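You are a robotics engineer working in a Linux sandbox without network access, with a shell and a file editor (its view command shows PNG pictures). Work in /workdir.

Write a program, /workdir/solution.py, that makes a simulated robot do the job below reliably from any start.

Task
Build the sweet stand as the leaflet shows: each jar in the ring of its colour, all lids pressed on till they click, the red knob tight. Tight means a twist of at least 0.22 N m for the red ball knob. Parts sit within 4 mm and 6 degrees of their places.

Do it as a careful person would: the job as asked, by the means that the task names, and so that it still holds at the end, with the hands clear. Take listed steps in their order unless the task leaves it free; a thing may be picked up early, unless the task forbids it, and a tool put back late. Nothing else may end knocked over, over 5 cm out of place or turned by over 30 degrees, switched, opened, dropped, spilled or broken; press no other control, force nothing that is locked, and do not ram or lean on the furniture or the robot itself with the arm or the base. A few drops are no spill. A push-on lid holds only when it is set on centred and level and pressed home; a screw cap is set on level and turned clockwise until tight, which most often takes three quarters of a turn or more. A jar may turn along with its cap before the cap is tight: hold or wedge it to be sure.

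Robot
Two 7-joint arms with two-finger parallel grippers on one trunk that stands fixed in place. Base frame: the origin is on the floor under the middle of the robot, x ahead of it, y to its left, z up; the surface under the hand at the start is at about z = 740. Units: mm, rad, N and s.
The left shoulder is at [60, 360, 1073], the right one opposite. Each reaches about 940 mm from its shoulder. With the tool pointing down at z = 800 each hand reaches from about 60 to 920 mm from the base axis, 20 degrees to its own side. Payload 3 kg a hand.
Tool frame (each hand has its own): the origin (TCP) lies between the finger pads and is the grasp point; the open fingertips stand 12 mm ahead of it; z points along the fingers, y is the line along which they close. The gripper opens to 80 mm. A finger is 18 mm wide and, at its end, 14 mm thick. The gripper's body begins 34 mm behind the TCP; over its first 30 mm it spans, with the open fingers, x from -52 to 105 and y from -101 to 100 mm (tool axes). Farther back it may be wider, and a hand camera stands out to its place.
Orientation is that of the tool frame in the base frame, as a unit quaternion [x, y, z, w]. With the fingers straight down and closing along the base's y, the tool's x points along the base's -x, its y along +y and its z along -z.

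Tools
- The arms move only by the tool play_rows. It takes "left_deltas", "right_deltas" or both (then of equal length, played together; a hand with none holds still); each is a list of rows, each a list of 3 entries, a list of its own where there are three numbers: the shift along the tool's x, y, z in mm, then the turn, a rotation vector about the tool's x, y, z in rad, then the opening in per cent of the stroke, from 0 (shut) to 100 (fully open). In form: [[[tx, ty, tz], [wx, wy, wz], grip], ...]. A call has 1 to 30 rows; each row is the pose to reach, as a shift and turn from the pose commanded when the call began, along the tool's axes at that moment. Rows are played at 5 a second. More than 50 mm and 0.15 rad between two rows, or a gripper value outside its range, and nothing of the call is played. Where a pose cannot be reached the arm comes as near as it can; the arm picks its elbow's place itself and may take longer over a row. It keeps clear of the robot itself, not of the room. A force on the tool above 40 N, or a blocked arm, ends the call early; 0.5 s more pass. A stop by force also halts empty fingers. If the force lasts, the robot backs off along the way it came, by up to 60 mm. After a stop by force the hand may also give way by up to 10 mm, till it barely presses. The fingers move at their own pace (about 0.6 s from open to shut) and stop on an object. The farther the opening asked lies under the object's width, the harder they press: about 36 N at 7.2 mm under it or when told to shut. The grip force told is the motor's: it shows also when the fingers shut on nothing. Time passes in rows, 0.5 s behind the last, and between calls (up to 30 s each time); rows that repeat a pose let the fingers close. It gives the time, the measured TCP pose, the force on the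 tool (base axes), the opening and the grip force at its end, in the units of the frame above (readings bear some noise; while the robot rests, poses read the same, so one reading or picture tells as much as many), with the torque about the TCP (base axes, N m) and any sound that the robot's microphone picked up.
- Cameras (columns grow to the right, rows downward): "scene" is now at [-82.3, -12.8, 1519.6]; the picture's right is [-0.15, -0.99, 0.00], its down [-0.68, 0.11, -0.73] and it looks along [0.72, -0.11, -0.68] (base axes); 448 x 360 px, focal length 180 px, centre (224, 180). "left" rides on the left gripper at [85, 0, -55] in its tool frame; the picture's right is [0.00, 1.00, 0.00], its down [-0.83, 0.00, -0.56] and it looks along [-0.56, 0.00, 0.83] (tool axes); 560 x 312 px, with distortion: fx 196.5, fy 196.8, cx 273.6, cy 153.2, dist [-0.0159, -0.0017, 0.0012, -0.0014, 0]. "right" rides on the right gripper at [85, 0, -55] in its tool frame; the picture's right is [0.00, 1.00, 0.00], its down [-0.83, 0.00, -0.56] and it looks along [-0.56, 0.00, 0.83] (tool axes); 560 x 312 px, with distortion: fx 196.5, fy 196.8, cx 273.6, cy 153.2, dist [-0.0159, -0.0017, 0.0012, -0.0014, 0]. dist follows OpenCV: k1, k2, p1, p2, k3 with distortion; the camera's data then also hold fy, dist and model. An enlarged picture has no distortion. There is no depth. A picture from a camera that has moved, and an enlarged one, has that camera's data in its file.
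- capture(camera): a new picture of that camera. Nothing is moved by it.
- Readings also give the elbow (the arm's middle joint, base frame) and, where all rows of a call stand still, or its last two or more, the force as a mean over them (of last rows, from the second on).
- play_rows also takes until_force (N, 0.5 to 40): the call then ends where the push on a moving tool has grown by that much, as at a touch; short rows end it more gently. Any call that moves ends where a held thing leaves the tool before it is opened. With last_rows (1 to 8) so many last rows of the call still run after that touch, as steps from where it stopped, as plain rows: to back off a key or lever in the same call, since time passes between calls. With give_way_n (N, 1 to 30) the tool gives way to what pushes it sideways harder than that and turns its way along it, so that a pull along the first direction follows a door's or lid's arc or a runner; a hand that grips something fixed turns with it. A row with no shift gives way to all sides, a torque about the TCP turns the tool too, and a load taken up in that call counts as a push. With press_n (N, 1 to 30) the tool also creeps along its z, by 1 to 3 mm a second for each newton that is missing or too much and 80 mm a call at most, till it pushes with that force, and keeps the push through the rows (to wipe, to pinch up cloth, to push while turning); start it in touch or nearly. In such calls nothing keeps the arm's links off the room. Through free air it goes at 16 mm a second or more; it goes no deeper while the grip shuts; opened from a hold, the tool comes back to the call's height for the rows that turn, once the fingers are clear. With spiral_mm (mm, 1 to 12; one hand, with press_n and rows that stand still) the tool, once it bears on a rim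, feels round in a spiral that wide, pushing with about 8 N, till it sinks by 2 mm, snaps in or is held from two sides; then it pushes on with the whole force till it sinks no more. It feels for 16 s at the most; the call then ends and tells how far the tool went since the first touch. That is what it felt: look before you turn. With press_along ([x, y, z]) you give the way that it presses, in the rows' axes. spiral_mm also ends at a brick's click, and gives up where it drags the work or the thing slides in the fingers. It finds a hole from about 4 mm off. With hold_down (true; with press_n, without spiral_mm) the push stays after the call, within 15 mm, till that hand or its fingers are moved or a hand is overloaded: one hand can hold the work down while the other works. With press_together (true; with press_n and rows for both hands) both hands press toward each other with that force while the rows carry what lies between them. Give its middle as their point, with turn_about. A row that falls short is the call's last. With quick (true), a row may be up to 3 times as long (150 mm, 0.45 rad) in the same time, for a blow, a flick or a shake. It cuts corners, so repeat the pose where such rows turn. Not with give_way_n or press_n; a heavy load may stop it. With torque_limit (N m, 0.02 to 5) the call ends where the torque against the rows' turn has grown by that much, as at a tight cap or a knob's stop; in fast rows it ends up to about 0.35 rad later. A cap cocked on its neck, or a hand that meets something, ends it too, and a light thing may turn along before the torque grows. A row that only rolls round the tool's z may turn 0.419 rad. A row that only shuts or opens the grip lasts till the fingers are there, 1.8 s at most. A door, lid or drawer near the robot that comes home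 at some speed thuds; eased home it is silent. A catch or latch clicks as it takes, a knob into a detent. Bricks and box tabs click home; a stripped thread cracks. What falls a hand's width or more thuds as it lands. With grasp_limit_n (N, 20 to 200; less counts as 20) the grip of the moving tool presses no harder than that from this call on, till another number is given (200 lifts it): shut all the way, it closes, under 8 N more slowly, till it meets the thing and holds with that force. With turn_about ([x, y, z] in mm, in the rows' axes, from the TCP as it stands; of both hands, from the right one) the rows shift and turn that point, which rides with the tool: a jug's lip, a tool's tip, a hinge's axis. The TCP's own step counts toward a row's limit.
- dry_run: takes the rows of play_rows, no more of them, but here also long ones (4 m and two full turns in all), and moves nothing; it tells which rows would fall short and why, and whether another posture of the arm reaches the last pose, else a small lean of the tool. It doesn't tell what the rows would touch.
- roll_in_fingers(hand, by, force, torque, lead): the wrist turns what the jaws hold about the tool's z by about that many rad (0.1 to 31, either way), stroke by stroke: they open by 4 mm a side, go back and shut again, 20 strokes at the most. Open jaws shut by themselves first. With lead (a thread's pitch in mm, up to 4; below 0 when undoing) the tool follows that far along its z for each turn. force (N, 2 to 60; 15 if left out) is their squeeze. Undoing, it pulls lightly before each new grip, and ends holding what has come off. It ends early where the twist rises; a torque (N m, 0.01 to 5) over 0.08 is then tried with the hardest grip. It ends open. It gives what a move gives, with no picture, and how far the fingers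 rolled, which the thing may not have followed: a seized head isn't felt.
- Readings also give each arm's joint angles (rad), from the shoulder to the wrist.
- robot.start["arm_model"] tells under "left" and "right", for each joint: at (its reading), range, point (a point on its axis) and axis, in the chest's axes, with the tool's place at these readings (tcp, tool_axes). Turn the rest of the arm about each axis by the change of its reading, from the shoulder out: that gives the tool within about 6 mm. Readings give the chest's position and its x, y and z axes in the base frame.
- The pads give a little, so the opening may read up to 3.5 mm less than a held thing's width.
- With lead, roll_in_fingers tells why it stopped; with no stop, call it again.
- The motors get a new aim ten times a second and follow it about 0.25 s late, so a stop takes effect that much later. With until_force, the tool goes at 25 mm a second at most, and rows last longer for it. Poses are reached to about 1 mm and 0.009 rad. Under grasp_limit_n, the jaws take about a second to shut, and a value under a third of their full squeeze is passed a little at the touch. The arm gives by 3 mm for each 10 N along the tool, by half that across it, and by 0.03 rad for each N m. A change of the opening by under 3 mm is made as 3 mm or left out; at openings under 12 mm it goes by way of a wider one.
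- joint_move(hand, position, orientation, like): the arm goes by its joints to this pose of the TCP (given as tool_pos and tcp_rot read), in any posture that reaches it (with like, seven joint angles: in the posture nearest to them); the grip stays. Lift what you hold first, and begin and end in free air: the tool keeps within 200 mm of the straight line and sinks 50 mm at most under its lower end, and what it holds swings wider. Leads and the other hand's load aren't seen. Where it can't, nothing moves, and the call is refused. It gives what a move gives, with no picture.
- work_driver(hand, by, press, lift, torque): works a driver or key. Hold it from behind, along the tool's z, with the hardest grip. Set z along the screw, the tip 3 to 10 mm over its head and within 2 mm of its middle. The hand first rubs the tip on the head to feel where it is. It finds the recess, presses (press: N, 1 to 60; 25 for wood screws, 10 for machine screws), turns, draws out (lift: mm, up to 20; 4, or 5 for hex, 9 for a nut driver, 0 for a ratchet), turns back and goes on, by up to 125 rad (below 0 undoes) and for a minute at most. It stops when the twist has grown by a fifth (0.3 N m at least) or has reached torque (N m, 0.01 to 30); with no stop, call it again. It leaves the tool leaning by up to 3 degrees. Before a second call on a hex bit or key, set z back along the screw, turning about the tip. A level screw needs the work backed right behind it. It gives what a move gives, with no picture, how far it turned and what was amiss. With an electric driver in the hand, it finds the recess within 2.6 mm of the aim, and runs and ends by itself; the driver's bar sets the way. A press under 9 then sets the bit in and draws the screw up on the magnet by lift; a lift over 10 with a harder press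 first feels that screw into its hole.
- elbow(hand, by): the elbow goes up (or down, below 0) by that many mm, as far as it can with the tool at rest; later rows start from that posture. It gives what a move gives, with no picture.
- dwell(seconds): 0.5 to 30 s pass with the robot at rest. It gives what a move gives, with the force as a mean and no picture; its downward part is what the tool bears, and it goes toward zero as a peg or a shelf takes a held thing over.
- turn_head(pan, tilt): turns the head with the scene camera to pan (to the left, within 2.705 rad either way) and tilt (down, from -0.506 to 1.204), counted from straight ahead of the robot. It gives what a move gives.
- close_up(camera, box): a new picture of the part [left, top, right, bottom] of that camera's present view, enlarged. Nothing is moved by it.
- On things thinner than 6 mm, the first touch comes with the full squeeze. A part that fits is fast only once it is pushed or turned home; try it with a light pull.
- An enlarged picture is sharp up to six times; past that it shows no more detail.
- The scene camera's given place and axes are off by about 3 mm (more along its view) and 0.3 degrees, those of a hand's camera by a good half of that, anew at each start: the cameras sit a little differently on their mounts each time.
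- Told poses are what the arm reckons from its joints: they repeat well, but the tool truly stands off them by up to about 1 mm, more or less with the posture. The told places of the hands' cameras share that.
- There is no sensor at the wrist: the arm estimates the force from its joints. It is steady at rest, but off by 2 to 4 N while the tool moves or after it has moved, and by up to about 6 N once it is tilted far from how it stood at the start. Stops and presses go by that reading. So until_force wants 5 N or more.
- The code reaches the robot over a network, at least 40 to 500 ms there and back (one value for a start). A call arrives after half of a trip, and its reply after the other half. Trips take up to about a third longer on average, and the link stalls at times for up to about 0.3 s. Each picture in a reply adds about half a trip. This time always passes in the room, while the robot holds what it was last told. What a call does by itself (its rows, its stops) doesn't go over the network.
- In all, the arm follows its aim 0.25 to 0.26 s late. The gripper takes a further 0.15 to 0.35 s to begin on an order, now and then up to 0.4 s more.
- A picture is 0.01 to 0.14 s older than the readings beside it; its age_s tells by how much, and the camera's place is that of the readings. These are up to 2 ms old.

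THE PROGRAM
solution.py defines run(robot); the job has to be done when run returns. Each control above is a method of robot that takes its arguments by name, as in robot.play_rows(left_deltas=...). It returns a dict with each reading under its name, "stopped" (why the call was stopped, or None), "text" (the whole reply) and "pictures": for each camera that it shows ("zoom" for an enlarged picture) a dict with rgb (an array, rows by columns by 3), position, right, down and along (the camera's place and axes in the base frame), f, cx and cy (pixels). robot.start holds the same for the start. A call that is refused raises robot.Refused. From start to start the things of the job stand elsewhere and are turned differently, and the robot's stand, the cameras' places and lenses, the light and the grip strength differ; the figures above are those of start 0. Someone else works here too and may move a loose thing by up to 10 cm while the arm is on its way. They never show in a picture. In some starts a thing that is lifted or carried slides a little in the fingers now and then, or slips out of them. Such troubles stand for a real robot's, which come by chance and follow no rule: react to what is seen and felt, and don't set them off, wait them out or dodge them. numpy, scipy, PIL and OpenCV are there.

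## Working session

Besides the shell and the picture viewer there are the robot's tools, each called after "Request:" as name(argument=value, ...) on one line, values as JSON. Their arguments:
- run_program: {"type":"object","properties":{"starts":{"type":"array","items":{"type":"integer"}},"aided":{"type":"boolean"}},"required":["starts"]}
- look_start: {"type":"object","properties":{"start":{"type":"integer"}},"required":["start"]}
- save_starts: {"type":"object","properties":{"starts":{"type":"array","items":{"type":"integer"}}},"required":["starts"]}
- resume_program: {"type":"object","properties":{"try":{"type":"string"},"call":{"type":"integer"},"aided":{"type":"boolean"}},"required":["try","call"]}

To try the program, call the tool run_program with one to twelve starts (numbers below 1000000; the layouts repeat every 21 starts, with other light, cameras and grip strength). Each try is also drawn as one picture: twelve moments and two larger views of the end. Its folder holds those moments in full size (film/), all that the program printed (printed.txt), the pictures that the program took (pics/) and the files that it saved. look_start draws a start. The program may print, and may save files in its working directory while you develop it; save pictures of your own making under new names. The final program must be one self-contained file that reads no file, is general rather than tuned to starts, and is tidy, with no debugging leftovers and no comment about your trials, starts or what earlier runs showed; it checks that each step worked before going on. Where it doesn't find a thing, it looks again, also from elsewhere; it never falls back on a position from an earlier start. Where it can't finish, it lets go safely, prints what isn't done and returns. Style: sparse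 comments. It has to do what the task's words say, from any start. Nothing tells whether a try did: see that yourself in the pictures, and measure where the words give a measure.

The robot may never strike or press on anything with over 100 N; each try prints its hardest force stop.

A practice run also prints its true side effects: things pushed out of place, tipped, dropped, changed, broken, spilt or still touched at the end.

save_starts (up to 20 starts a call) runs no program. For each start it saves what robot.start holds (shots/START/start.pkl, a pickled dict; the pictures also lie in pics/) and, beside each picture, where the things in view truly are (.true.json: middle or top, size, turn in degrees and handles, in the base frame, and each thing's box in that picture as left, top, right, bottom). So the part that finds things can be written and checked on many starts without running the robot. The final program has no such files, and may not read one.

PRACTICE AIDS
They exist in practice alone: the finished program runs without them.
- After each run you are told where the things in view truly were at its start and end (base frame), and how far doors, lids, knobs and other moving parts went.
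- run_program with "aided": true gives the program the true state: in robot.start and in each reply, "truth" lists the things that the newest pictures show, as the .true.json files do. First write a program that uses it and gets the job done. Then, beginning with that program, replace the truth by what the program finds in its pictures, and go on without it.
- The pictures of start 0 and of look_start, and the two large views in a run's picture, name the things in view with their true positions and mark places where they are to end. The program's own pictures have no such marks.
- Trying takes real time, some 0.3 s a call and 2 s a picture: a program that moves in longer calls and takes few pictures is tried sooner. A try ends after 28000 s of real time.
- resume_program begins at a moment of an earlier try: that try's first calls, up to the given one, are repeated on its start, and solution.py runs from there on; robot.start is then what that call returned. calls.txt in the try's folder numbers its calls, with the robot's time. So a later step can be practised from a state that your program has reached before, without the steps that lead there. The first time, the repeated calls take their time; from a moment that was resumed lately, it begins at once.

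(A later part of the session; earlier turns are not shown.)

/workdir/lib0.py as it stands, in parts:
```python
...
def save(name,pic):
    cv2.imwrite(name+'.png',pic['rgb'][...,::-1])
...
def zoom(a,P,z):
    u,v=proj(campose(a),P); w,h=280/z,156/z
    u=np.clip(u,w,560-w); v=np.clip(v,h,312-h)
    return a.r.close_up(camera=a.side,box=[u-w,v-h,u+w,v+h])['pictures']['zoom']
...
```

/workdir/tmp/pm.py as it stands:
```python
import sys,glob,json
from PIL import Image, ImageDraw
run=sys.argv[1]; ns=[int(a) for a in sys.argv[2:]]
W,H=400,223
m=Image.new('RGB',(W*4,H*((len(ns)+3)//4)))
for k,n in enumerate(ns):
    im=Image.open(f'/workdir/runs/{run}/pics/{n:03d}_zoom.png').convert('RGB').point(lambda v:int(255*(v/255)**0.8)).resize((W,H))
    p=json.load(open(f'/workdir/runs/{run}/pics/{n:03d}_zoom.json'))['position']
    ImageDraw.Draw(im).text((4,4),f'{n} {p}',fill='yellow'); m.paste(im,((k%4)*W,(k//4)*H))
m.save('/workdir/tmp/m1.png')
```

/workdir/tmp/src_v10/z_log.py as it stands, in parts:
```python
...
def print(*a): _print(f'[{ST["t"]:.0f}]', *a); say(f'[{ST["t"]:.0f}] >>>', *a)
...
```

View /workdir/tmp/m1.png

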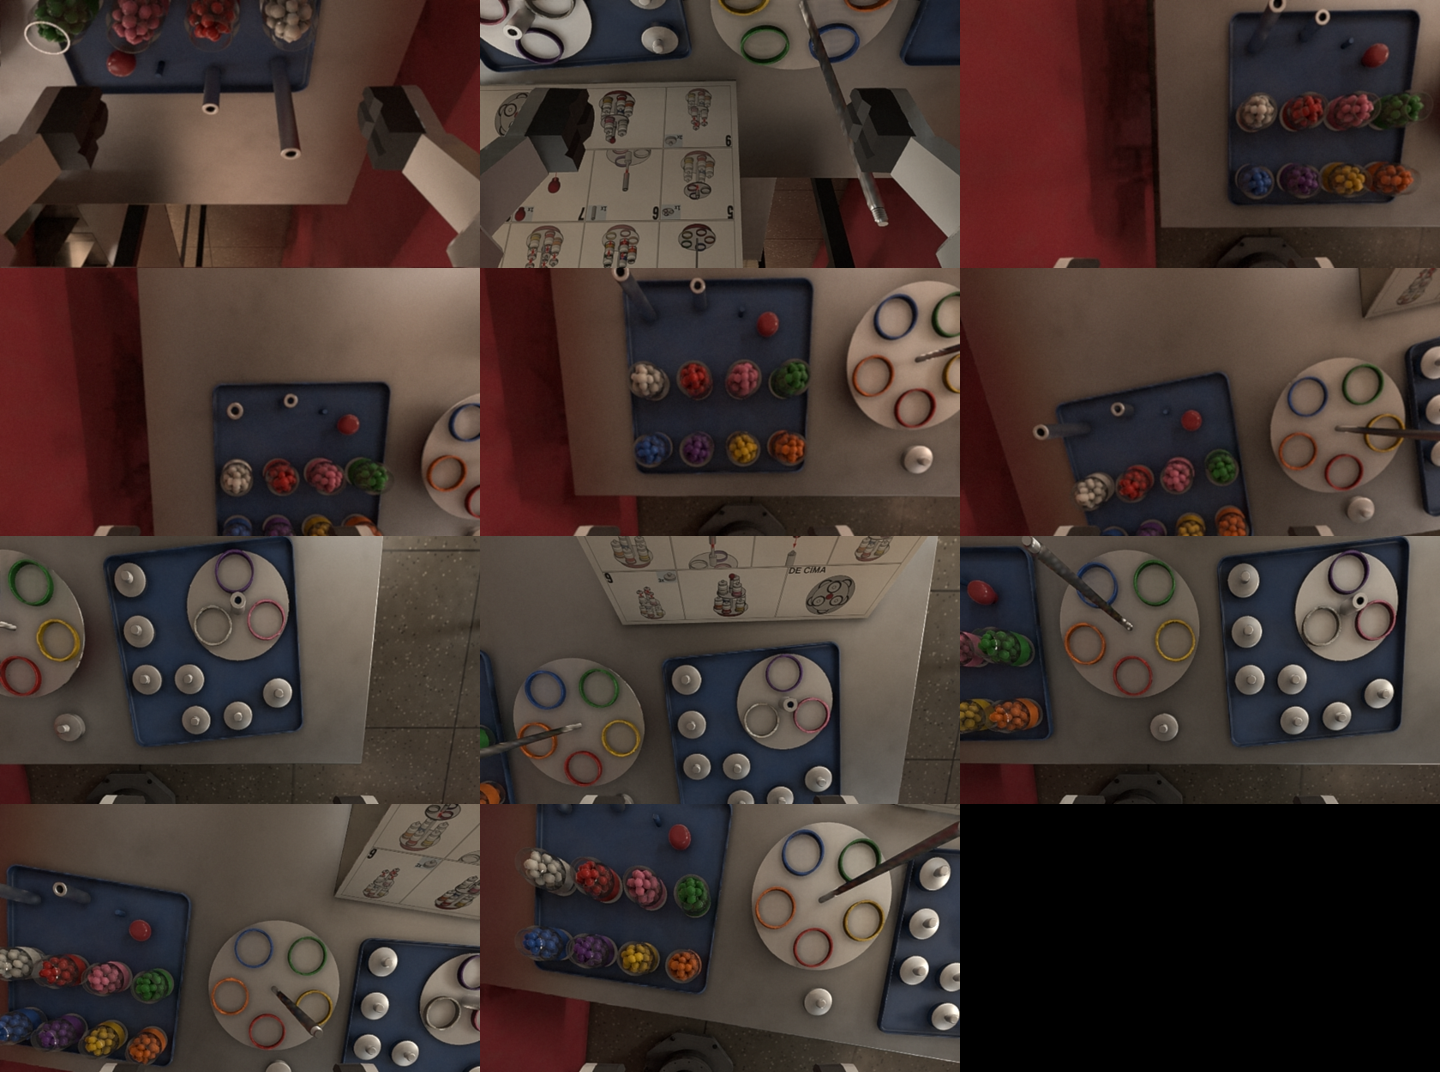

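```bash
cd /workdir; python3 - <<'E'
import glob,subprocess
run='049_start1086'
ns=sorted(int(f.split('/')[-1].split('_')[0]) for f in glob.glob(f'runs/{run}/pics/*zoom.png'))
cs=[int(l.split()[0]) for l in open(f'runs/{run}/calls.txt') if 'close_up' in l]
m=dict(zip(cs,ns))
want=[c for c in [430,432,473,475,484,486,495,506,522,533,543,550,559,565,576,578,618,620,632,634,672,674,685,687,696,702,716,742] if c in m]
subprocess.run(['python3','tmp/pm.py',run]+[str(m[c]) for c in want]); print([(c,m[c]) for c in want])
E
```

```text
[(430, 480), (432, 482), (475, 526), (484, 536), (486, 538), (495, 547), (506, 559), (522, 576), (533, 587), (543, 597), (550, 605), (559, 615), (565, 621), (576, 632), (578, 634), (632, 690), (634, 692), (685, 744), (687, 746), (696, 755), (702, 761), (716, 776), (742, 802)]
```

View /workdir/tmp/m1.png

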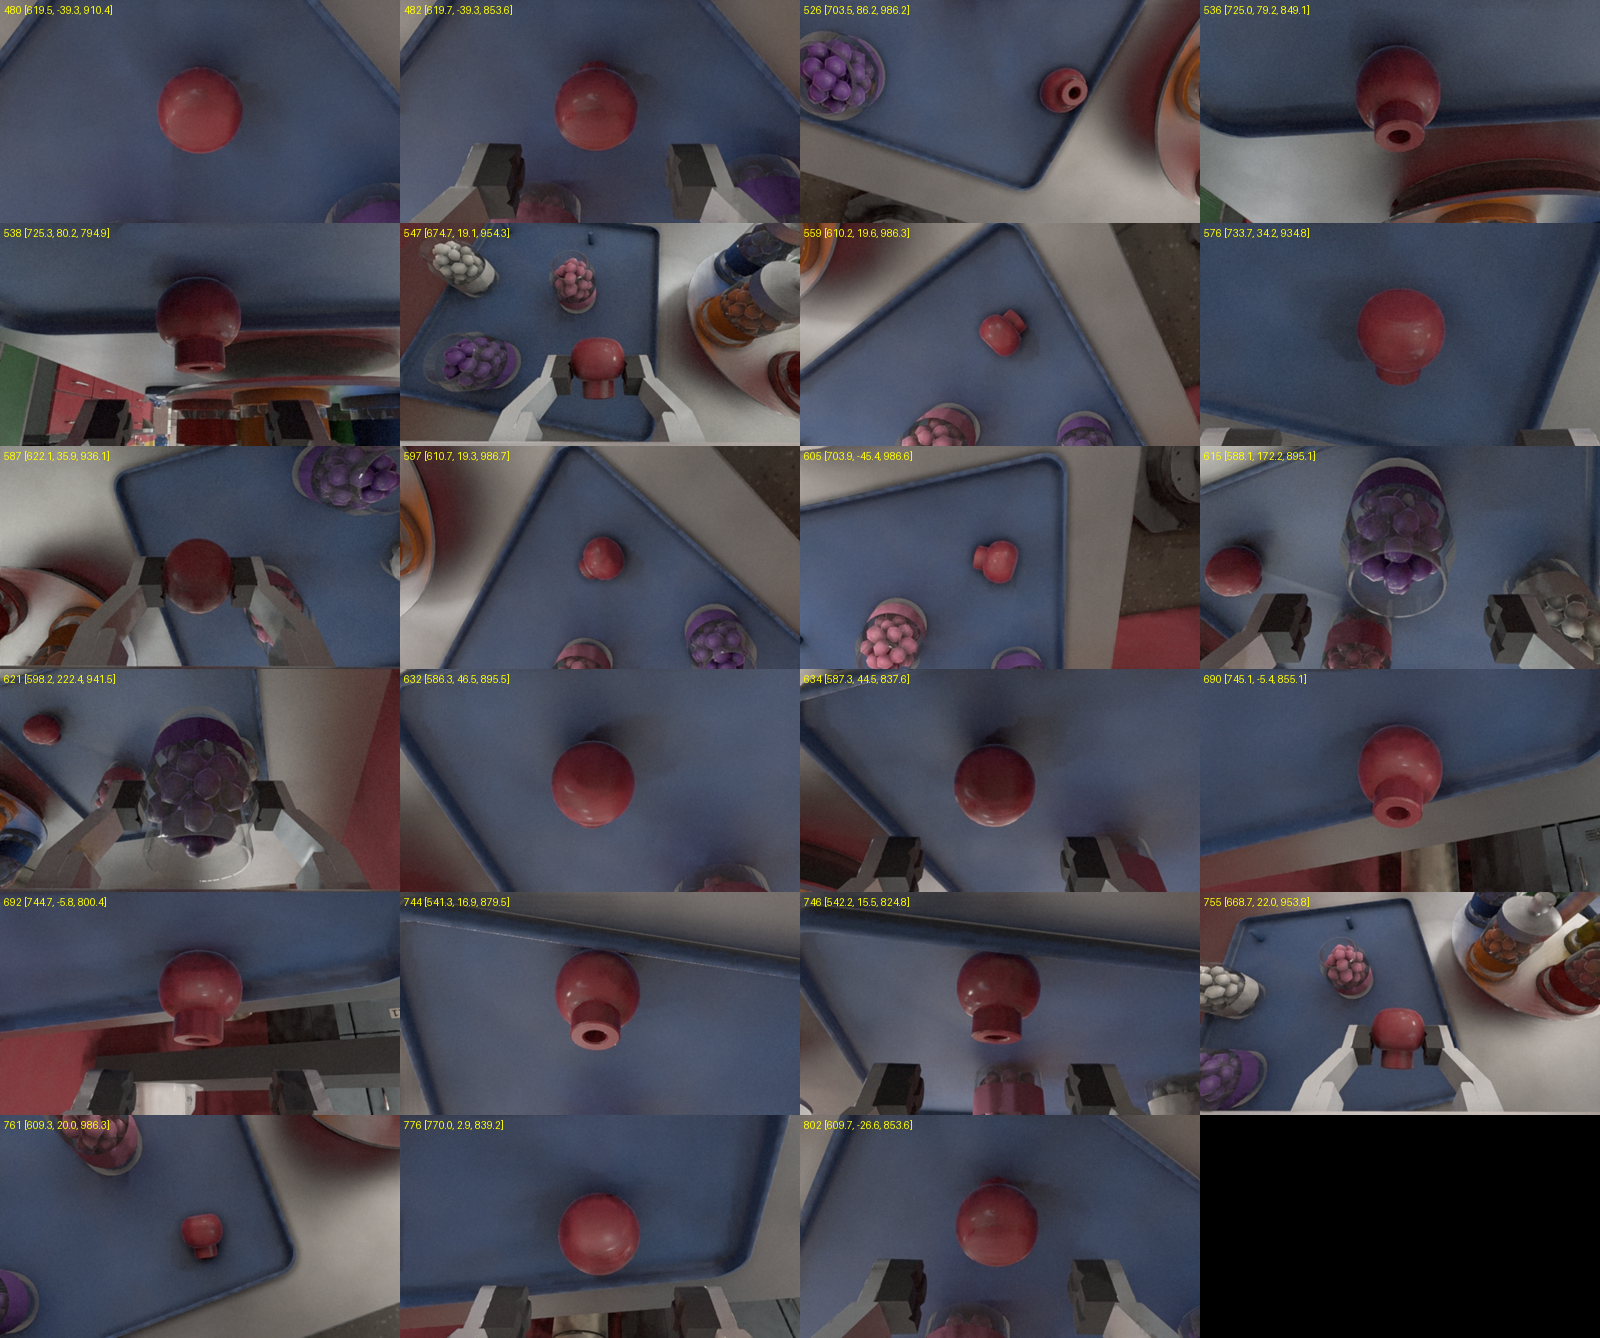

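```bash
cd /workdir; cat tmp/chk.py; python3 tmp/chk.py <<'E'
121 732 -215 -90 657 -215 710 -288 795 -259 794 -170 709 -143 707 -259 784 -213 706 -171 732 -215 733 -215 732 -215 -90
122 784 -207 -89 709 -208 763 -280 846 -250 845 -160 760 -135 759 -252 836 -205 758 -162 784 -207 784 -207 784 -207 -89
123 758 -164 -89 684 -166 738 -237 822 -206 820 -118 734 -92 735 -209 811 -163 733 -120 759 -164 759 -164 759 -164 -89
124 773 -209 -92 698 -207 748 -281 834 -255 837 -166 752 -136 747 -253 826 -210 749 -164 774 -209 774 -209 773 -208 -92
125 786 -209 -92 711 -207 761 -281 846 -256 850 -166 766 -135 759 -252 839 -210 762 -165 786 -209 785 -209 786 -209 -92
126 752 -142 -90 677 -141 730 -214 814 -185 814 -96 730 -69 727 -186 805 -142 727 -97 751 -142 753 -142 752 -142 -91
127 778 -209 -93 704 -205 752 -280 837 -256 843 -167 760 -135 750 -252 830 -210 756 -162 778 -209 779 -209 778 -208 -93
128 723 -204 -91 648 -202 699 -275 785 -249 786 -160 702 -130 698 -247 775 -203 698 -158 723 -203 723 -203 723 -203 -91
129 751 -199 -95 676 -192 722 -268 809 -249 816 -160 735 -124 721 -242 802 -205 729 -153 751 -199 751 -199 750 -200 -95
130 767 -153 -90 693 -153 745 -224 829 -197 829 -108 745 -80 741 -197 820 -151 742 -108 767 -152 767 -152 767 -152 -90
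131 732 -143 -92 657 -141 707 -214 793 -189 796 -100 712 -69 706 -186 786 -145 709 -97 732 -143 732 -143 732 -143 -92
132 752 -199 -88 677 -201 732 -272 816 -240 812 -151 727 -127 728 -244 805 -197 726 -155 751 -200 752 -199 752 -199 -88
1086 785 -189 -91 710 -187 761 -260 846 -235 848 -145 764 -116 757 -232 836 -190 760 -144 785 -190 785 -189 785 -189 -92
1123 768 -216 -89 693 -217 747 -289 831 -259 830 -170 745 -143 744 -260 821 -214 742 -171 768 -215 769 -215 768 -215 -89
1138 767 -153 -90 692 -152 745 -225 830 -197 830 -107 744 -80 742 -197 820 -152 742 -107 768 -153 767 -152 767 -152 -90
1100 789 -195 -85 715 -201 773 -269 855 -235 848 -145 762 -124 767 -241 842 -190 761 -153 789 -196 790 -195 789 -195 -86
1101 762 -138 -87 687 -141 744 -211 825 -179 820 -90 735 -67 738 -185 814 -135 734 -96 762 -138 762 -138 762 -138 -87
1021 714 -204 -92 640 -201 690 -275 775 -250 778 -160 694 -130 689 -248 767 -204 691 -159 714 -204 714 -204 715 -204 -92
1046 784 -207 -89 709 -209 763 -279 848 -251 845 -161 760 -135 760 -252 837 -206 759 -163 784 -207 784 -207 785 -207 -89
1114 778 -209 -93 704 -205 752 -280 837 -257 843 -167 760 -135 751 -251 830 -212 756 -163 779 -209 779 -209 778 -208 -94
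1079 789 -195 -86 715 -201 772 -270 855 -235 848 -146 761 -125 767 -241 841 -191 760 -153 789 -195 789 -196 789 -196 -86
1030 778 -209 -93 703 -205 752 -279 838 -258 842 -168 759 -135 750 -252 830 -212 755 -163 777 -209 777 -209 778 -209 -93
1083 743 -209 -86 668 -214 726 -283 808 -248 801 -160 715 -138 720 -255 795 -204 714 -166 743 -209 742 -209 742 -209 -86
E
cat > tmp/ends.py <<'E'
import sys,glob
from PIL import Image, ImageDraw
runs=sorted(glob.glob(f'/workdir/runs/{sys.argv[1]}_*'))
W,H=520,300
m=Image.new('RGB',(W*3,H*((len(runs)+2)//3)))
for k,r in enumerate(runs):
    f=sorted(glob.glob(r+'/film/*.png'))[-1]; im=Image.open(f).convert('RGB'); w,h=im.size
    im=im.crop((int(w*.22),int(h*.27),int(w*.80),int(h*.27+w*.58*H/W))).point(lambda v:int(255*(v/255)**0.75)).resize((W,H),Image.LANCZOS)
    ImageDraw.Draw(im).text((4,4),r.split('/')[-1]+f' {w}x{h}',fill='yellow'); m.paste(im,((k%3)*W,(k//3)*H))
m.save('/workdir/tmp/ends.png')
m=Image.new('RGB',(400*4,223*((len(runs)+3)//4)))
for k,r in enumerate(runs):
    f=sorted(glob.glob(r+'/pics/*zoom.png'),key=lambda f:int(f.split('/')[-1].split('_')[0]))[-2]
    im=Image.open(f).convert('RGB').point(lambda v:int(255*(v/255)**0.8)).resize((400,223))
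    ImageDraw.Draw(im).text((4,4),r.split('/')[-1],fill='yellow'); m.paste(im,((k%4)*400,(k//4)*223))
m.save('/workdir/tmp/m2.png')
E
python3 tmp/ends.py 049
```

```text
import numpy as np,sys
# start: base x y turn | red yellow green blue orange pink purple white (x y) | long short tier (x y) | tier turn
D='''100 732 -215 -90 657 -215 710 -287 794 -259 794 -169 709 -143 705 -259 783 -214 706 -170 731 -216 731 -215 731 -215 -89
101 784 -207 -89 709 -208 763 -280 848 -251 846 -161 761 -135 760 -253 837 -207 759 -163 784 -207 783 -207 784 -207 -89
102 758 -164 -89 684 -166 738 -236 822 -206 819 -117 734 -92 732 -208 811 -162 732 -120 758 -164 758 -163 758 -163 -89
103 773 -209 -92 698 -206 749 -281 834 -255 837 -165 753 -135 746 -253 825 -209 748 -162 773 -209 773 -209 772 -209 -91
104 786 -209 -92 711 -207 760 -280 846 -256 848 -166 765 -136 758 -251 838 -210 762 -163 786 -209 786 -209 785 -208 -92
105 752 -142 -90 677 -141 730 -214 815 -186 814 -97 730 -69 727 -186 805 -142 727 -97 752 -142 753 -142 752 -142 -90
106 778 -209 -93 703 -204 751 -280 838 -257 840 -167 758 -135 750 -251 830 -210 755 -163 777 -208 777 -208 778 -208 -93
107 723 -204 -91 647 -201 697 -276 784 -250 786 -161 701 -131 696 -248 774 -205 697 -159 722 -204 722 -204 722 -204 -92
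108 750 -199 -95 676 -192 722 -269 809 -249 816 -160 735 -125 722 -241 802 -204 730 -152 751 -199 750 -199 751 -199 -95
109 767 -153 -90 691 -153 745 -225 830 -197 830 -108 745 -80 742 -196 821 -153 743 -108 768 -153 768 -153 768 -152 -90
110 732 -143 -92 657 -140 707 -214 793 -190 796 -101 712 -69 705 -187 784 -145 708 -98 732 -142 731 -143 731 -143 -92
111 752 -199 -88 677 -202 731 -272 816 -241 813 -152 726 -127 728 -245 804 -197 724 -155 751 -198 752 -199 751 -199 -88'''
if not sys.stdin.isatty(): D=sys.stdin.read().strip() or D
for l in D.split('\n'):
    v=np.array(l.split(),float); b=v[1]+1j*v[2]; P=v[4:-1:2]+1j*v[5:-1:2]
    want=b+np.array([76]*5+[52]*3+[0]*3)*np.exp(1j*np.radians(np.array([180,-108,-36,36,108,-120,0,120,0,0,0])+v[3]+90))
    print(int(v[0]),'worst offset %.1f mm'%abs(P-want).max(),'tier turn',v[-1]-v[3])
121 worst offset 2.0 mm tier turn 0.0
122 worst offset 1.3 mm tier turn 0.0
123 worst offset 2.4 mm tier turn 0.0
124 worst offset 1.6 mm tier turn 0.0
125 worst offset 2.0 mm tier turn 0.0
126 worst offset 1.7 mm tier turn -1.0
127 worst offset 1.9 mm tier turn 0.0
128 worst offset 2.4 mm tier turn 0.0
129 worst offset 1.7 mm tier turn 0.0
130 worst offset 2.2 mm tier turn 0.0
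131 worst offset 2.0 mm tier turn 0.0
132 worst offset 1.8 mm tier turn 0.0
1086 worst offset 2.0 mm tier turn -1.0
1123 worst offset 2.1 mm tier turn 0.0
1138 worst offset 2.0 mm tier turn 0.0
1100 worst offset 2.9 mm tier turn -1.0
1101 worst offset 1.7 mm tier turn 0.0
1021 worst offset 2.6 mm tier turn 0.0
1046 worst offset 1.9 mm tier turn 0.0
1114 worst offset 2.1 mm tier turn -1.0
1079 worst offset 1.9 mm tier turn 0.0
1030 worst offset 1.6 mm tier turn 0.0
1083 worst offset 1.4 mm tier turn 0.0
```

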